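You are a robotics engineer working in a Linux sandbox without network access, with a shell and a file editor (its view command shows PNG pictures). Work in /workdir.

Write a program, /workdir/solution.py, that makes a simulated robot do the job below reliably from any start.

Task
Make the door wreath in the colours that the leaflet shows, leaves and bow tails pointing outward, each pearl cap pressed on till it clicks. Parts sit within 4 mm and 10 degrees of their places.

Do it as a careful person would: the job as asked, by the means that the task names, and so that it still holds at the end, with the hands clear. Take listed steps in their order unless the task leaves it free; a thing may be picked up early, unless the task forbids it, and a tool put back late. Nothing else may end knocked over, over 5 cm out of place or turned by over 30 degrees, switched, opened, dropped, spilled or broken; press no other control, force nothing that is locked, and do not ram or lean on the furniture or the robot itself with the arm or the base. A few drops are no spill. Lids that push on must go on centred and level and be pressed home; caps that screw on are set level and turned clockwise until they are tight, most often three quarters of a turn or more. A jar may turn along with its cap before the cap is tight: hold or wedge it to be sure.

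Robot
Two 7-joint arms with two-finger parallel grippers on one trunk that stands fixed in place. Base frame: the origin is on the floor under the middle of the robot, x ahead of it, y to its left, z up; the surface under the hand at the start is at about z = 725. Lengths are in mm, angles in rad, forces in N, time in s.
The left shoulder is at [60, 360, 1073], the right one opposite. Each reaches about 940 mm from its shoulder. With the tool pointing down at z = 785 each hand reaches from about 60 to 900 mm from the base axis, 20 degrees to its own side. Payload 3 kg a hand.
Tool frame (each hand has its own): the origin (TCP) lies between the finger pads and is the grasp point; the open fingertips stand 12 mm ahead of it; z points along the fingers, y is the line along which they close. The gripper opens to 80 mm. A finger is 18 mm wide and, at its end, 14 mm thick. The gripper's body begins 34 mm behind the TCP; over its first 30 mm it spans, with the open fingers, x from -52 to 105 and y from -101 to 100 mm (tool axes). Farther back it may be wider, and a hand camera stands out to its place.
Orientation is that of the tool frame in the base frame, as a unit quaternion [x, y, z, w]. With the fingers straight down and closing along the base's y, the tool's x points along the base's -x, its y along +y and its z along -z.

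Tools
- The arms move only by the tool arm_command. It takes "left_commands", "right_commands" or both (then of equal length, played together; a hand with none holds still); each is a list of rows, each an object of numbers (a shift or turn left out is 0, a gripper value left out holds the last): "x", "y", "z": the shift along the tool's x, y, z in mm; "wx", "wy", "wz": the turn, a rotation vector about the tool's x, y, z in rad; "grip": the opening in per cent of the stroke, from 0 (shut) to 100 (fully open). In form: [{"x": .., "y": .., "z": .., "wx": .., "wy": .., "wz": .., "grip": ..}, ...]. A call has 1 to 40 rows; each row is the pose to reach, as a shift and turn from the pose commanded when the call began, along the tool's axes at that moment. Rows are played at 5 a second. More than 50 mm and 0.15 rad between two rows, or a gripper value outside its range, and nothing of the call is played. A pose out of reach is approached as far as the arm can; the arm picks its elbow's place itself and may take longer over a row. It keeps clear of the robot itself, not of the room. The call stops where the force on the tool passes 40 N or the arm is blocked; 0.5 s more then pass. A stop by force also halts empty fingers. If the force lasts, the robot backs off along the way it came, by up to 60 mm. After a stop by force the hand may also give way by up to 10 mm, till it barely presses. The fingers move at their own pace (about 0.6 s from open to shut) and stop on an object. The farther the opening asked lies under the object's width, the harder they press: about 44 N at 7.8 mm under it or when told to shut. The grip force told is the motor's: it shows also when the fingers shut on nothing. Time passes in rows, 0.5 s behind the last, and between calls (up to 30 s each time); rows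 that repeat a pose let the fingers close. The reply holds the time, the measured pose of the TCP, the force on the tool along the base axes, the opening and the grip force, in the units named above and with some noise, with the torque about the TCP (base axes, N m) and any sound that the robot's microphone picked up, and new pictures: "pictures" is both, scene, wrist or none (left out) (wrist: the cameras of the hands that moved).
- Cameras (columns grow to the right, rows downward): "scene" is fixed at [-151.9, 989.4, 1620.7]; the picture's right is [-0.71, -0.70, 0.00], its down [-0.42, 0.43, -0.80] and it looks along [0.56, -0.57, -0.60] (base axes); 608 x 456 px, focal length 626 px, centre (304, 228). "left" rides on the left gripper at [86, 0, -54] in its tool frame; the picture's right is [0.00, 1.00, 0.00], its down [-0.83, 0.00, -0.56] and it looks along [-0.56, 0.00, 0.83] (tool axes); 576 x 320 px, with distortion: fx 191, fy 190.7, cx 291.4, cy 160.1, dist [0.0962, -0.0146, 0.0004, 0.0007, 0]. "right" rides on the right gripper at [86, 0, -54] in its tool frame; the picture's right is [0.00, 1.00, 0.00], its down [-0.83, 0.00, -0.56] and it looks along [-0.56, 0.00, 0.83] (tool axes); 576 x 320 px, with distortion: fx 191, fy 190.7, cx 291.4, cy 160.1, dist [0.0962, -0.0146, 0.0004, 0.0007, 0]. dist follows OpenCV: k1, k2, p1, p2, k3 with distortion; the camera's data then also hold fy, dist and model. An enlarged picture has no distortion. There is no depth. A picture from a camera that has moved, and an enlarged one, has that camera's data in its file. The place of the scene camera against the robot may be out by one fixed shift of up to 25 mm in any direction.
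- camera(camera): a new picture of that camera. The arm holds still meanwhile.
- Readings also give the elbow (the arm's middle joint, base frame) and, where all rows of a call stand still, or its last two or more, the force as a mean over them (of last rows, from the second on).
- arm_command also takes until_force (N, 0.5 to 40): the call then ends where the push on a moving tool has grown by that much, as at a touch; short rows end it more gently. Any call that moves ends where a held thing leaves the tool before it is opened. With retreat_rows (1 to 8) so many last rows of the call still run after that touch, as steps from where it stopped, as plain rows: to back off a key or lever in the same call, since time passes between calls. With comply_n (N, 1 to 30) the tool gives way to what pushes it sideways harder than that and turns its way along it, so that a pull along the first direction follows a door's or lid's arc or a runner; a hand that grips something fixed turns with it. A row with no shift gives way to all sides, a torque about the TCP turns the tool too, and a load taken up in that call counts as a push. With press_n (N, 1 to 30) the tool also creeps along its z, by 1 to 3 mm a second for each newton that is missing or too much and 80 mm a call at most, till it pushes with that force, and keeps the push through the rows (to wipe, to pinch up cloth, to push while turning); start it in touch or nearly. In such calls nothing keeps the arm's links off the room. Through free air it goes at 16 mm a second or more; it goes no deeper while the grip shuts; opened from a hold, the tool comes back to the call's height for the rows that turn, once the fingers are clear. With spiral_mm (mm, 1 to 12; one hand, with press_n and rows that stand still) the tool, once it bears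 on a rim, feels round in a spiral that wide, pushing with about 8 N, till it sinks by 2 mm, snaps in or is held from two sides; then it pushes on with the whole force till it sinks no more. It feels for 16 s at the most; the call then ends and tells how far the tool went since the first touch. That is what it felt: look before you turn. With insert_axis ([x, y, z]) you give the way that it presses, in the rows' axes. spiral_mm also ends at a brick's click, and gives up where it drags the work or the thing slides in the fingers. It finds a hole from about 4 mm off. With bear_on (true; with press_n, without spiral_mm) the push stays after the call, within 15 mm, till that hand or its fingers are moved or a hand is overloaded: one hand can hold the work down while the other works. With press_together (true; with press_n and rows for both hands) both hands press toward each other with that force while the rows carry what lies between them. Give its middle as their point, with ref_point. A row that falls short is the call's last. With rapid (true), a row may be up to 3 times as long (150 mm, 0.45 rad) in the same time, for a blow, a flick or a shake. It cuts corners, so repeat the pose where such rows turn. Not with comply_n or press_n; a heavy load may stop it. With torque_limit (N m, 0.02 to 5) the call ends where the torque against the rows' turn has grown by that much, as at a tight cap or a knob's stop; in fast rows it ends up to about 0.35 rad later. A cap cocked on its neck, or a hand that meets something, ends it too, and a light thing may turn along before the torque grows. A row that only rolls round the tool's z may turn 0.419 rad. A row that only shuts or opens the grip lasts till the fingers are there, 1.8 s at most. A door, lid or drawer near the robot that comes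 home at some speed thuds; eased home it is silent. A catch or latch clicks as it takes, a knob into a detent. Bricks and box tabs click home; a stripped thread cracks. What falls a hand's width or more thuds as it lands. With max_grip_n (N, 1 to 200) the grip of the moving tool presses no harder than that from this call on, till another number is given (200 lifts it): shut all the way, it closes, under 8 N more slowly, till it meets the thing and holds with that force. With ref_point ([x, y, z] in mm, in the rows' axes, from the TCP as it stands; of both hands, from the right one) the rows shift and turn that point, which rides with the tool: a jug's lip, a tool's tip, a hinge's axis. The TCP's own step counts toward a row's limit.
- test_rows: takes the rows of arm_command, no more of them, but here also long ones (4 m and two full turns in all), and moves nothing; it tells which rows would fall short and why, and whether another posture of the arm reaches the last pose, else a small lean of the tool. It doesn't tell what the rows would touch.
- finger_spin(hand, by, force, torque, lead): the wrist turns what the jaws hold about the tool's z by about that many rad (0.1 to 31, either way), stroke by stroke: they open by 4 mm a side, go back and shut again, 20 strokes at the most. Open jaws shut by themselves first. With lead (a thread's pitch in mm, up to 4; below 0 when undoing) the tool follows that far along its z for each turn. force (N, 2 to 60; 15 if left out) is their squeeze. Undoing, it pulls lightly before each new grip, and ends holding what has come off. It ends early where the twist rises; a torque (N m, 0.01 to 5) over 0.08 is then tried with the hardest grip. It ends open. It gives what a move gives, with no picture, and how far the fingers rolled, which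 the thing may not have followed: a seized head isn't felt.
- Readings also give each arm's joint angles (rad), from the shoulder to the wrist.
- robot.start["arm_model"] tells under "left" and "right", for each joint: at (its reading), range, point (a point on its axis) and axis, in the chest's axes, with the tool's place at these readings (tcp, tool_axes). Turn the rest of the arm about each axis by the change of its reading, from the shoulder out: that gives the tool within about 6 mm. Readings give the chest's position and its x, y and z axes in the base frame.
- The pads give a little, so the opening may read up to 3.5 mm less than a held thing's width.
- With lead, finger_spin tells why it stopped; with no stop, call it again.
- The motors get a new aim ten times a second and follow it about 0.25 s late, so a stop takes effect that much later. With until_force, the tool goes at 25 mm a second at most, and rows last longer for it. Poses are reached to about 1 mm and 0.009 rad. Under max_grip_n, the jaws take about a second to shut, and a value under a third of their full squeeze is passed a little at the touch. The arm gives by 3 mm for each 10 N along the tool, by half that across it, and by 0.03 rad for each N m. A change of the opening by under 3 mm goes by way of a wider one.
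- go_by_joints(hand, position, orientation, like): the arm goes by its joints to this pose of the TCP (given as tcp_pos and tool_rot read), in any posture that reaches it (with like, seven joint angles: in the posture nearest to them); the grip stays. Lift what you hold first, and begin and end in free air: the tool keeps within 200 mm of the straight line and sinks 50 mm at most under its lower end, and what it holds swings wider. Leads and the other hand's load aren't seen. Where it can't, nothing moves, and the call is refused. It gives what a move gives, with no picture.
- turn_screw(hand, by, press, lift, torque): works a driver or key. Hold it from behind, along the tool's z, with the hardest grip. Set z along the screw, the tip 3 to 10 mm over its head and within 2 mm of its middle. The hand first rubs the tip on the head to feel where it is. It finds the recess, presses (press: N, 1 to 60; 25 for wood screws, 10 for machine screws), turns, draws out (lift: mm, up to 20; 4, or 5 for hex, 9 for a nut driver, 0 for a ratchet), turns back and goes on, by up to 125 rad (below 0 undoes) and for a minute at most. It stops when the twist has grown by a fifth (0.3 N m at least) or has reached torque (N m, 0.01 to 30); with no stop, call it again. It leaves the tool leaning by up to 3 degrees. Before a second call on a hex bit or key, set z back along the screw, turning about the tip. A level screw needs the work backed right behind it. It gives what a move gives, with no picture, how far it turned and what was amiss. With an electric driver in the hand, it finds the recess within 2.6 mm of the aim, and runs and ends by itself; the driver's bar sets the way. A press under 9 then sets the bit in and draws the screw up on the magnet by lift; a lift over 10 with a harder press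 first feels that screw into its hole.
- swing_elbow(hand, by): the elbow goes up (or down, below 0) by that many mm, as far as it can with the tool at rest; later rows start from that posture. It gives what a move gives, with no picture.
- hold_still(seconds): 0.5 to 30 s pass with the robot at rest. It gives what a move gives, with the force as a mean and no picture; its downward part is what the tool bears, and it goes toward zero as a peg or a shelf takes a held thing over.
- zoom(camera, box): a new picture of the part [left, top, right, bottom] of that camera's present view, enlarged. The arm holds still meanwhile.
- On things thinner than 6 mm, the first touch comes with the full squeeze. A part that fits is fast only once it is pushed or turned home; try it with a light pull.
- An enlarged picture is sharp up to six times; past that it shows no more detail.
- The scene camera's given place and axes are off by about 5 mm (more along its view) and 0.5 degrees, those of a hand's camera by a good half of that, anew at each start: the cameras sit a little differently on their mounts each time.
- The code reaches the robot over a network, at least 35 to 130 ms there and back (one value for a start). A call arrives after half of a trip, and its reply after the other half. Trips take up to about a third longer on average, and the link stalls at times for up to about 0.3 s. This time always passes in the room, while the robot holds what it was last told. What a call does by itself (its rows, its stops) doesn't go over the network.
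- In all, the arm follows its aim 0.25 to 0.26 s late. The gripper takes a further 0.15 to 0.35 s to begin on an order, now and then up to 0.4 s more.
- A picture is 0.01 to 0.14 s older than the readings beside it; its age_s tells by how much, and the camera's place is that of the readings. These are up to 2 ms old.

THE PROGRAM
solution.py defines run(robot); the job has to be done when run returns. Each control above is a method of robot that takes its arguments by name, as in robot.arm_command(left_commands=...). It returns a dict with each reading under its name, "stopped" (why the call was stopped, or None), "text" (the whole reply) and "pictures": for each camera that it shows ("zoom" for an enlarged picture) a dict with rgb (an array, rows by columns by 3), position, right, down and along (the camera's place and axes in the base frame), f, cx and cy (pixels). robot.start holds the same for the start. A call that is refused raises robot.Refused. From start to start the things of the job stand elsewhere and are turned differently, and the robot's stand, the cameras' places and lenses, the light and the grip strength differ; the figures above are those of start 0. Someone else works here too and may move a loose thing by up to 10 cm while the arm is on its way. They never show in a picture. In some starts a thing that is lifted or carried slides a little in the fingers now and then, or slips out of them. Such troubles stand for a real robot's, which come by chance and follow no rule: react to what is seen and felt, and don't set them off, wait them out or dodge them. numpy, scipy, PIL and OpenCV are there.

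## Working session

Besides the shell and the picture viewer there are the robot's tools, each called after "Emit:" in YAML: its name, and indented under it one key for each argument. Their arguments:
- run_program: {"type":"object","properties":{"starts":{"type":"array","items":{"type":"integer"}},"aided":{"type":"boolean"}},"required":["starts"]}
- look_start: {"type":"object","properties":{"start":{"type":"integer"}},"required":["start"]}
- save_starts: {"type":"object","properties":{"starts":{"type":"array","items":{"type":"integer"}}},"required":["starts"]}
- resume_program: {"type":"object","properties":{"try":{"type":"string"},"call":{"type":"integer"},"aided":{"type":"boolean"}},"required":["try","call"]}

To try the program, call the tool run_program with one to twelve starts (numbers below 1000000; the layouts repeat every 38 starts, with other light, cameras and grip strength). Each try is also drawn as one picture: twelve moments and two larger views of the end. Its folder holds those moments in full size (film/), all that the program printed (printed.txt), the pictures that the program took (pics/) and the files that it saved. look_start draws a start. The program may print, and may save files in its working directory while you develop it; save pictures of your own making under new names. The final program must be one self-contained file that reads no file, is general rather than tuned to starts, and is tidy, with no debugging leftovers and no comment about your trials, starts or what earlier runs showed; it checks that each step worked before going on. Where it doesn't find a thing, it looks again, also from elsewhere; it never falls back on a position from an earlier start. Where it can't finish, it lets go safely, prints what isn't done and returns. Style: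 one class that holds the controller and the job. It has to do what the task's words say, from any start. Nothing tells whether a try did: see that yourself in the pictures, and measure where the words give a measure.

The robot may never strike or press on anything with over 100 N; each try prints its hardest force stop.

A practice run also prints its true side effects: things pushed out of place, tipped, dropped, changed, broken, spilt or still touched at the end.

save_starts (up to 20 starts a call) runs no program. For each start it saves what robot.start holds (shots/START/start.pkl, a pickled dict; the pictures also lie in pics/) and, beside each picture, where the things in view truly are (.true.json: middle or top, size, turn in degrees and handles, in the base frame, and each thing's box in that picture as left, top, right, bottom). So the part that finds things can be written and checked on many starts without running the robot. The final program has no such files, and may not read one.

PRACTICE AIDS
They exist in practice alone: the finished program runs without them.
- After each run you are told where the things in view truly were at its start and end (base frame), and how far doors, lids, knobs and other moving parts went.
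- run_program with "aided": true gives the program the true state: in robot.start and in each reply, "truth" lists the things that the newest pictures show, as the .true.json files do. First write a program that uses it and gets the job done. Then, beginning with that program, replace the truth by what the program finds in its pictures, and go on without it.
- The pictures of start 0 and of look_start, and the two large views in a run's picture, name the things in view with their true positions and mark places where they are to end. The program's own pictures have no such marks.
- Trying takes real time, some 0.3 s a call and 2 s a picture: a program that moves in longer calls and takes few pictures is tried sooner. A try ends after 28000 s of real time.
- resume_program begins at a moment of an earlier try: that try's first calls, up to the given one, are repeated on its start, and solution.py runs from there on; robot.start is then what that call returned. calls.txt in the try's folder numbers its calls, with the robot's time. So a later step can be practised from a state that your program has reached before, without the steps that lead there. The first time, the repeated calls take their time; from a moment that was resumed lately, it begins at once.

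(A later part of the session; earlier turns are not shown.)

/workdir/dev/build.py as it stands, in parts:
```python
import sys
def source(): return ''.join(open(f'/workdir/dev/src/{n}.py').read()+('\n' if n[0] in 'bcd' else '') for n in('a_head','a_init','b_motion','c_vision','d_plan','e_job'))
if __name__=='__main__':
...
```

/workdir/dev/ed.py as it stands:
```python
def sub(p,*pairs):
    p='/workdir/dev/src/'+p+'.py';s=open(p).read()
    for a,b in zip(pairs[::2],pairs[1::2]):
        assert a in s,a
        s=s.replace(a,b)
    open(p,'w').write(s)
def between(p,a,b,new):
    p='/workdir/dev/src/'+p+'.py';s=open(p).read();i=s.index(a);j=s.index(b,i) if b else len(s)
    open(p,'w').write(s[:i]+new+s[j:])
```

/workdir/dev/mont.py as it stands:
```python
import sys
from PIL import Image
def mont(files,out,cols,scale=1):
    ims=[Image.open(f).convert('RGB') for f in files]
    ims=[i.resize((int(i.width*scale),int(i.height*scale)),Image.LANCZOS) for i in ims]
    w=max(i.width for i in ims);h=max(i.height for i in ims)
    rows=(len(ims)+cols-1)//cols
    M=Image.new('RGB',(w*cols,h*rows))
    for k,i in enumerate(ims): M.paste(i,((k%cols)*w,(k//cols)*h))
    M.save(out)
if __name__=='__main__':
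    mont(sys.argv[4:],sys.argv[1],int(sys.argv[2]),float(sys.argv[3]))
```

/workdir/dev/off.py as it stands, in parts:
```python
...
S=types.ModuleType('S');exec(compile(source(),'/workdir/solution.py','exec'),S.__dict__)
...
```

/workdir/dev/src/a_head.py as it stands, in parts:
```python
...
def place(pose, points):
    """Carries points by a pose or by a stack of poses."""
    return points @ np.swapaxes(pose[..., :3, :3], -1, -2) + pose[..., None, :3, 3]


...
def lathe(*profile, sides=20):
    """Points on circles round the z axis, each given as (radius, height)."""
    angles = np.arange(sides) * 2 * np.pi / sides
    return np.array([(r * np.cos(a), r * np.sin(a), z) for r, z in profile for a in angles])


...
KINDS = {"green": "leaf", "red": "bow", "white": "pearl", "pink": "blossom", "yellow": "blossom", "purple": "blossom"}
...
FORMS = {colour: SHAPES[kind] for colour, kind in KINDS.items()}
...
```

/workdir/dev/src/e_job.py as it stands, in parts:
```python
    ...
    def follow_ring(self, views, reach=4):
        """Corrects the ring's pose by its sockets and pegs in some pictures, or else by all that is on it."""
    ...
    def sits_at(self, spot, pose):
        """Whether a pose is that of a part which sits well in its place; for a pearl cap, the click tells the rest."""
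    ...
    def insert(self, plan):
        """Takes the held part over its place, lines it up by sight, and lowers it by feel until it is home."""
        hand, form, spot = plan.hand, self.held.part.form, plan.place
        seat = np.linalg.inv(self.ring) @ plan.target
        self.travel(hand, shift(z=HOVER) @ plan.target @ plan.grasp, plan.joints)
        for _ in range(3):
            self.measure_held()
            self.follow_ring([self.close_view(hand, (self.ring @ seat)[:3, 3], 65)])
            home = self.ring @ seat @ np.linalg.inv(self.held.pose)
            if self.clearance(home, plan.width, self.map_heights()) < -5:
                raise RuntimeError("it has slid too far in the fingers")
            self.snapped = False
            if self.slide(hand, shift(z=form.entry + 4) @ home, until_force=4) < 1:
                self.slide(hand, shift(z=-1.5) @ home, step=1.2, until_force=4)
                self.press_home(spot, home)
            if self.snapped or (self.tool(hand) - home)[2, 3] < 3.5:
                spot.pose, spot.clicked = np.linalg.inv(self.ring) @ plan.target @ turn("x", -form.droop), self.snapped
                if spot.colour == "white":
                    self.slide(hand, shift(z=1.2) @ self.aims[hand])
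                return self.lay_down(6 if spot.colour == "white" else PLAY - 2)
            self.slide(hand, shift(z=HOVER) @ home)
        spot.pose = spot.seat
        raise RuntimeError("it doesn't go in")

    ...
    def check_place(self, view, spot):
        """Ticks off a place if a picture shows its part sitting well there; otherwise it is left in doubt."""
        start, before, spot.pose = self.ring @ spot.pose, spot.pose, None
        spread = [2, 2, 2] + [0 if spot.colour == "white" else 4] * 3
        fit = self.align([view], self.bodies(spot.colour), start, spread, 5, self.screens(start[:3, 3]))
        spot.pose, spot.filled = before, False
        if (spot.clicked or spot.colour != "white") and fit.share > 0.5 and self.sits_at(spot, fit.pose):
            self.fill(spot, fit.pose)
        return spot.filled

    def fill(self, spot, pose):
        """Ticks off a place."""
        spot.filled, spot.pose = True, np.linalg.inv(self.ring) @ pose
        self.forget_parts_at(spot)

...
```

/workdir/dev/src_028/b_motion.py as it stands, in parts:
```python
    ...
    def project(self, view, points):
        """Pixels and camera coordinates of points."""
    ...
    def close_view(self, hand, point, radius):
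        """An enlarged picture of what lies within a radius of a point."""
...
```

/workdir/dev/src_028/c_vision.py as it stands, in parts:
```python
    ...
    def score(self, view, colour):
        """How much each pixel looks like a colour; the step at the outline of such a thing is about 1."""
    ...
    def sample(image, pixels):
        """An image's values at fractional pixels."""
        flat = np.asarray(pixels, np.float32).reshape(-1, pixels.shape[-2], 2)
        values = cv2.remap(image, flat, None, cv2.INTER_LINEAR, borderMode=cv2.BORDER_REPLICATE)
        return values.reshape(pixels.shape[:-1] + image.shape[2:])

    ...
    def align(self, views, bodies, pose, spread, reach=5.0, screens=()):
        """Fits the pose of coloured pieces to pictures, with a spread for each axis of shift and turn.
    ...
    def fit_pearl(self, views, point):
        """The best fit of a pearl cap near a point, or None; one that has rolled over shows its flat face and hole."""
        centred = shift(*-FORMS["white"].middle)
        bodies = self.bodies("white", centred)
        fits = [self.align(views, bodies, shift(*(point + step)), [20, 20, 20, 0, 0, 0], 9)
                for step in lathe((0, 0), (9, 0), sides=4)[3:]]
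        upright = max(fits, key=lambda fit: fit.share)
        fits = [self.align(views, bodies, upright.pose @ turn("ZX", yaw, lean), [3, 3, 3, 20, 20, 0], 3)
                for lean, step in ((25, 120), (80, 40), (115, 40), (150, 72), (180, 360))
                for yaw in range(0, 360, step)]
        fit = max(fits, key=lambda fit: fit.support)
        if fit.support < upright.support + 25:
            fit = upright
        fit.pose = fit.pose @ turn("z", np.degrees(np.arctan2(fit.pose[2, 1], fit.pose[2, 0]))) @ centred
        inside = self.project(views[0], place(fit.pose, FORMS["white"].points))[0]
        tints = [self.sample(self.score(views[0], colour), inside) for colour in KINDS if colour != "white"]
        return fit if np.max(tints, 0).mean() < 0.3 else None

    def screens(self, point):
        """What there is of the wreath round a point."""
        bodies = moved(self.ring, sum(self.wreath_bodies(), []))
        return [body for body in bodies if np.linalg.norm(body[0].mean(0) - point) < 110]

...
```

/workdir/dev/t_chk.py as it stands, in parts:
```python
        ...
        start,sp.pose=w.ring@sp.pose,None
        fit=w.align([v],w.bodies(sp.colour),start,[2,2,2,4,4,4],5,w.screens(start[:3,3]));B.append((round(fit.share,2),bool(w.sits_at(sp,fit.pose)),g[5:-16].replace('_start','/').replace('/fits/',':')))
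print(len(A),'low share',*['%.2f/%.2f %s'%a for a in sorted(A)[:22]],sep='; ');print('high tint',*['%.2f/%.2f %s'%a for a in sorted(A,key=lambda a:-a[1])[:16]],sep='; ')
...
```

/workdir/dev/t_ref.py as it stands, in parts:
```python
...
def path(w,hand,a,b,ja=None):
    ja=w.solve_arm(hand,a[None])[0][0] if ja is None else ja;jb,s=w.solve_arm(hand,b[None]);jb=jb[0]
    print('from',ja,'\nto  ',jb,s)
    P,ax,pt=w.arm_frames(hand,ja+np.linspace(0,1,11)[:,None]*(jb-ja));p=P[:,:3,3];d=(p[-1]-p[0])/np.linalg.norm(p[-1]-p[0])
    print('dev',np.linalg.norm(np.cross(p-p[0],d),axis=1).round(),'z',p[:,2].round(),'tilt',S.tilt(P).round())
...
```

View /tmp/m.png

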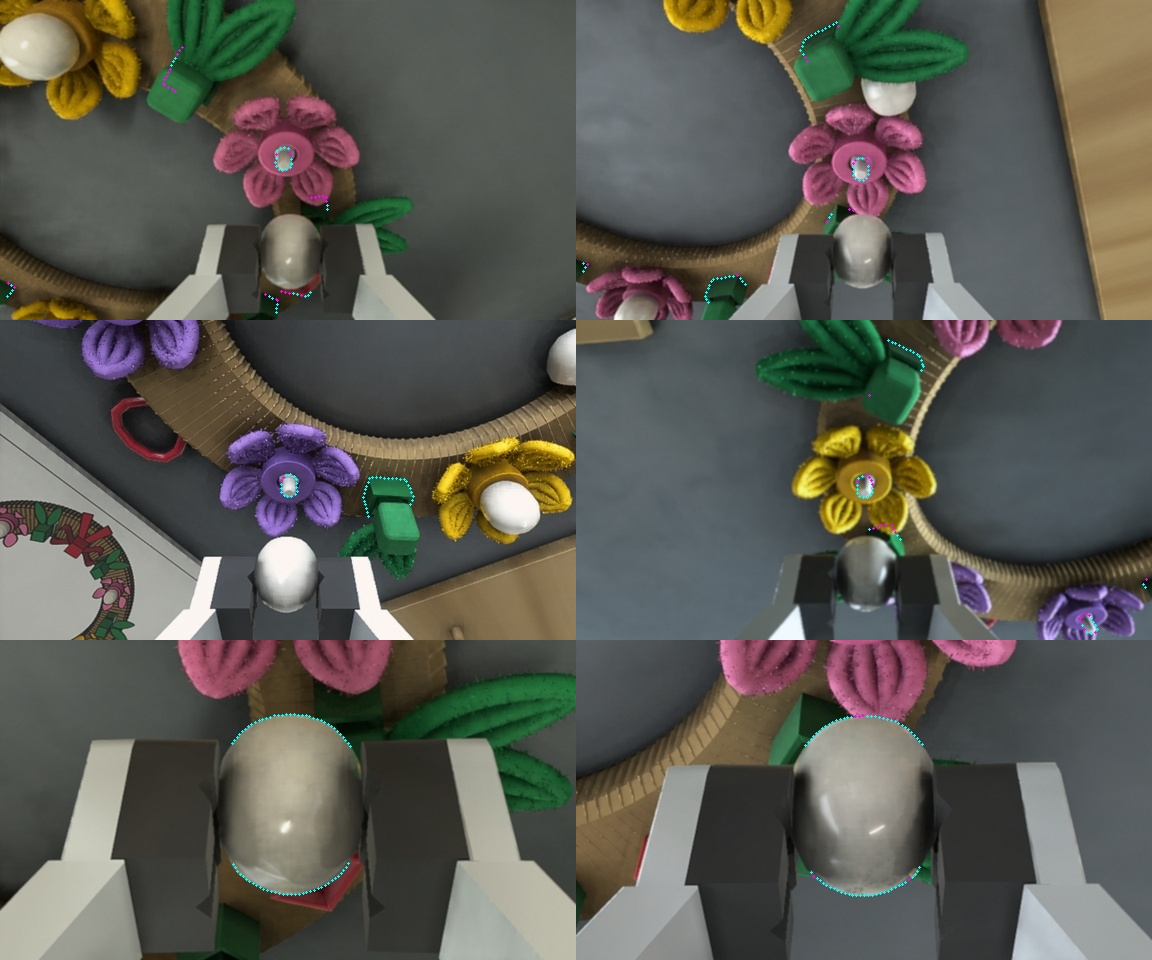

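```bash
cd /workdir; python - <<'E'
import sys;sys.path.insert(0,'dev')
from ed import *
between('c_vision','        inside = self.project(views[0], place(fit.pose, FORMS["white"].points))[0]','    def screens(','''        return fit if self.is_pearly(views[0], fit.pose) else None

    def tint(self, view, points, colours):
        """The share of some points that show in any of some colours."""
        pixels = self.project(view, points)[0]
        return np.max([self.sample(self.score(view, colour), pixels) for colour in colours], 0).mean()

    def is_pearly(self, view, pose):
        """Whether what would be a pearl cap in some pose has none of the other parts' colours."""
        return self.tint(view, place(pose, FORMS["white"].points), KINDS.keys() - {"white"}) < 0.3

''')
sub('e_job','''        if (spot.clicked or spot.colour != "white") and fit.share > 0.5 and self.sits_at(spot, fit.pose):
''','''        sound = spot.colour != "white" or (spot.clicked and self.is_pearly(view, fit.pose))
        if sound and fit.share > 0.5 and self.sits_at(spot, fit.pose):
''','''            self.follow_ring([self.close_view(hand, (self.ring @ seat)[:3, 3], 65)])
''','''            view = self.close_view(hand, (self.ring @ seat)[:3, 3], 65)
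            self.follow_ring([view])
            if spot.colour == "white":
                self.check_blossom(view, spot.step)
''','''    def fill(self, spot, pose):''','''    def check_blossom(self, view, step):
        """Makes sure that a peg still has its blossom, which the pearl cap will hold from then on."""
        spot = next(spot for spot in self.places if spot.step == step and KINDS[spot.colour] == "blossom")
        if self.tint(view, place(self.ring @ spot.seat, lathe((9.5, 10))), [spot.colour]) < 0.5:
            spot.filled = False
            raise RuntimeError("the blossom under it has come off")

    def fill(self, spot, pose):''')
s=open('dev/t_chk.py').read()
s=s.replace("B.append((round(fit.share,2),","w.ring=w.align([v],d['bodies'],d['pose'],d['spread'],d['reach'],d['screens']).pose;B.append((round(w.tint(v,S.place(w.ring@sp.seat,S.lathe((9.5,10))),[sp.colour]),2),")
open('dev/t_chk.py','w').write(s)
E
time python dev/t_chk.py 01[3-9] 02[0-8] 033 2>&1 | cut -c1-900 | tail -5
```

```text
                                  ^^^^^^^^^^^^^^^^^
  File "/workdir/solution.py", line 1007, in wreath_bodies
    heights = np.full(GROUND.shape[:2], TABLE)
                                            ^^
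AttributeError: 'types.SimpleNamespace' object has no attribute 'pose'
real	0m0.857s
user	0m1.180s
sys	0m0.064s
```

```bash
cd /workdir; time python dev/t_chk.py 02[1-8] 03[0-3] 2>&1 | cut -c1-700 | tail -5
```

```text
361; low share; 0.00/0.00 033/9:042; 0.00/0.01 028/14:227; 0.16/0.04 025/242:151; 0.20/0.02 027/14:270; 0.24/0.00 028/20:236; 0.24/0.01 027/10:241; 0.24/0.01 027/10:329; 0.26/0.78 028/18:157; 0.28/0.01 025/227:156; 0.28/0.02 028/14:229; 0.32/0.01 025/242:153; 0.36/0.01 028/10:200; 0.36/0.02 025/204:169; 0.36/0.82 033/9:038; 0.40/0.01 025/238:166; 0.43/0.48 027/10:185; 0.44/0.01 025/227:154; 0.44/0.01 027/10:327; 0.44/0.02 025/204:171; 0.44/0.77 033/9:039; 0.48/0.01 025/118:153; 0.48/0.10 028/20:237
high tint; 0.36/0.82 033/9:038; 0.26/0.78 028/18:157; 0.55/0.78 033/9:079; 0.44/0.77 033/9:039; 0.58/0.76 033/9:045; 0.43/0.48 027/10:185; 0.48/0.10 028/20:237; 0.56/0.08 025/118:154; 0.98/0.04 025/120:131; 1.00/0.04 025/122:130; 0.16/0.04 025/242:151; 1.00/0.04 027/14:186; 1.00/0.04 028/23:179; 1.00/0.04 028/23:234; 1.00/0.04 031/23:014; 1.00/0.03 025/122:112
166; blossoms; 0.28 True 028/10:118; 0.33 True 027/11:118; 0.40 True 033/9:019; 0.65 True 027/8:161; 0.65 True 027/8:165; 0.65 True 028/19:138; 0.66 True 027/8:163; 0.74 True 027/10:183; 0.75 True 027/10:140; 0.75 True 027/8:150; 0.75 True 028/17:187; 0.77 True 027/14:156; 0.78 True 028/17:147; 0.79 True 027/14:158; 0.81 True 028/9:122; 0.82 True 025/227:105; 0.82 True 028/19:145; 0.84 True 025/204:111; 0.86 True 027/10:157; 0.88 True 025/227:094; 0.89 True 025/122:096; 0.90 True 025/120:104
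not sitting; 0.97 027/10:254; 1.00 028/14:209; 0.98 028/20:184; 1.00 032/10:062
real	0m50.727s
user	0m47.431s
sys	0m2.996s
```

```bash
cd /workdir; python dev/mont.py /tmp/m.png 3 0.8 runs/028_start10/fits/118_follow_ring.jpg runs/027_start11/fits/118_follow_ring.jpg runs/027_start8/fits/161_follow_ring.jpg runs/028_start19/fits/138_follow_ring.jpg runs/027_start10/fits/183_follow_ring.jpg runs/027_start10/fits/185_check_place.jpg
```

```text
(no output)
```

View /tmp/m.png

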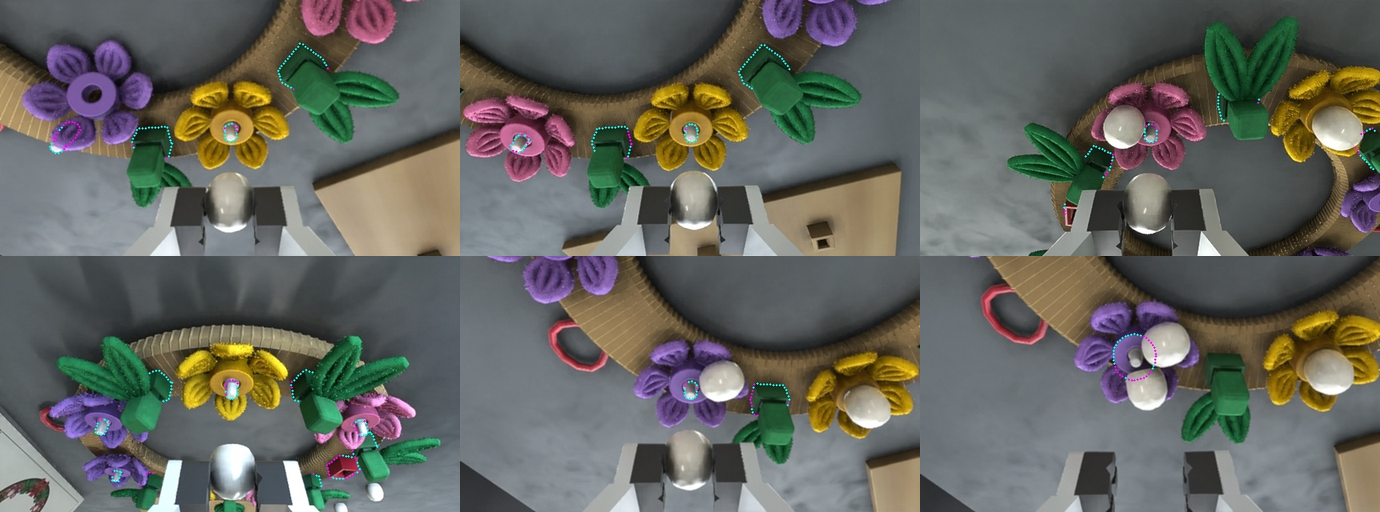

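```bash
cd /workdir; ls; wc -l dev/src/*; cat dev/t_chk.py; grep -n "check_blossom\|def tint\|is_pearly" dev/src/*
```

```text
dev
pics
runs
shots
solution.py
start0
   269 dev/src/a_head.py
    22 dev/src/a_init.py
   321 dev/src/b_motion.py
   441 dev/src/c_vision.py
   200 dev/src/d_plan.py
   551 dev/src/e_job.py
  1804 total
import sys;sys.path.insert(0,'dev')
from off import *
A=[];B=[]
for run in sys.argv[1:]:
  for d0 in sorted(glob.glob('runs/%s_*'%run)):
    for f in sorted(glob.glob(d0+'/fits/*_check_place.jpg')):
        w,d=restore(f.replace('_check_place.jpg','.pkl'))
        if d['bodies'][0][1]!='white': continue
        v=d['views'][0];fit=w.align([v],d['bodies'],d['pose'],d['spread'],d['reach'],d['screens'])
        px=w.project(v,S.place(fit.pose,S.FORMS['white'].points))[0]
        t=np.max([w.sample(w.score(v,c),px) for c in S.KINDS if c!='white'],0).mean();A.append((round(fit.share,2),round(float(t),2),f[5:-16].replace('_start','/').replace('/fits/',':')))
    for f in sorted(glob.glob(d0+'/fits/*_measure_held.jpg')):
        k=int(f[-20:-17]);g=d0+'/fits/%03d_follow_ring.jpg'%(k+1)
        if not glob.glob(g) or pickle.load(open(f.replace('_measure_held.jpg','.pkl'),'rb'))['bodies'][0][1]!='white': continue
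        w,d=restore(g.replace('_follow_ring.jpg','.pkl'));v=d['views'][0];w.places=d['places']
        sp=min([s for s in w.places if S.KINDS[s.colour]=='blossom'],key=lambda s:np.linalg.norm(((w.ring@s.seat)-v.tool)[:2,3]))
        if sp.pose is None: continue
        start,sp.pose=w.ring@sp.pose,None
        fit=w.align([v],w.bodies(sp.colour),start,[2,2,2,4,4,4],5,w.screens(start[:3,3]));w.ring=w.align([v],d['bodies'],d['pose'],d['spread'],d['reach'],d['screens']).pose;B.append((round(w.tint(v,S.place(w.ring@sp.seat,S.lathe((9.5,10))),[sp.colour]),2),bool(w.sits_at(sp,fit.pose)),g[5:-16].replace('_start','/').replace('/fits/',':')))
print(len(A),'low share',*['%.2f/%.2f %s'%a for a in sorted(A)[:22]],sep='; ');print('high tint',*['%.2f/%.2f %s'%a for a in sorted(A,key=lambda a:-a[1])[:16]],sep='; ')
print(len(B),'blossoms',*['%.2f %s %s'%b for b in sorted(B)[:22]],sep='; ');print('not sitting',*['%.2f %s'%(b[0],b[2]) for b in B if not b[1]],sep='; ')
dev/src/c_vision.py:196:        return fit if self.is_pearly(views[0], fit.pose) else None
dev/src/c_vision.py:198:    def tint(self, view, points, colours):
dev/src/c_vision.py:203:    def is_pearly(self, view, pose):
dev/src/e_job.py:252:                self.check_blossom(view, spot.step)
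dev/src/e_job.py:368:        sound = spot.colour != "white" or (spot.clicked and self.is_pearly(view, fit.pose))
dev/src/e_job.py:373:    def check_blossom(self, view, step):
```

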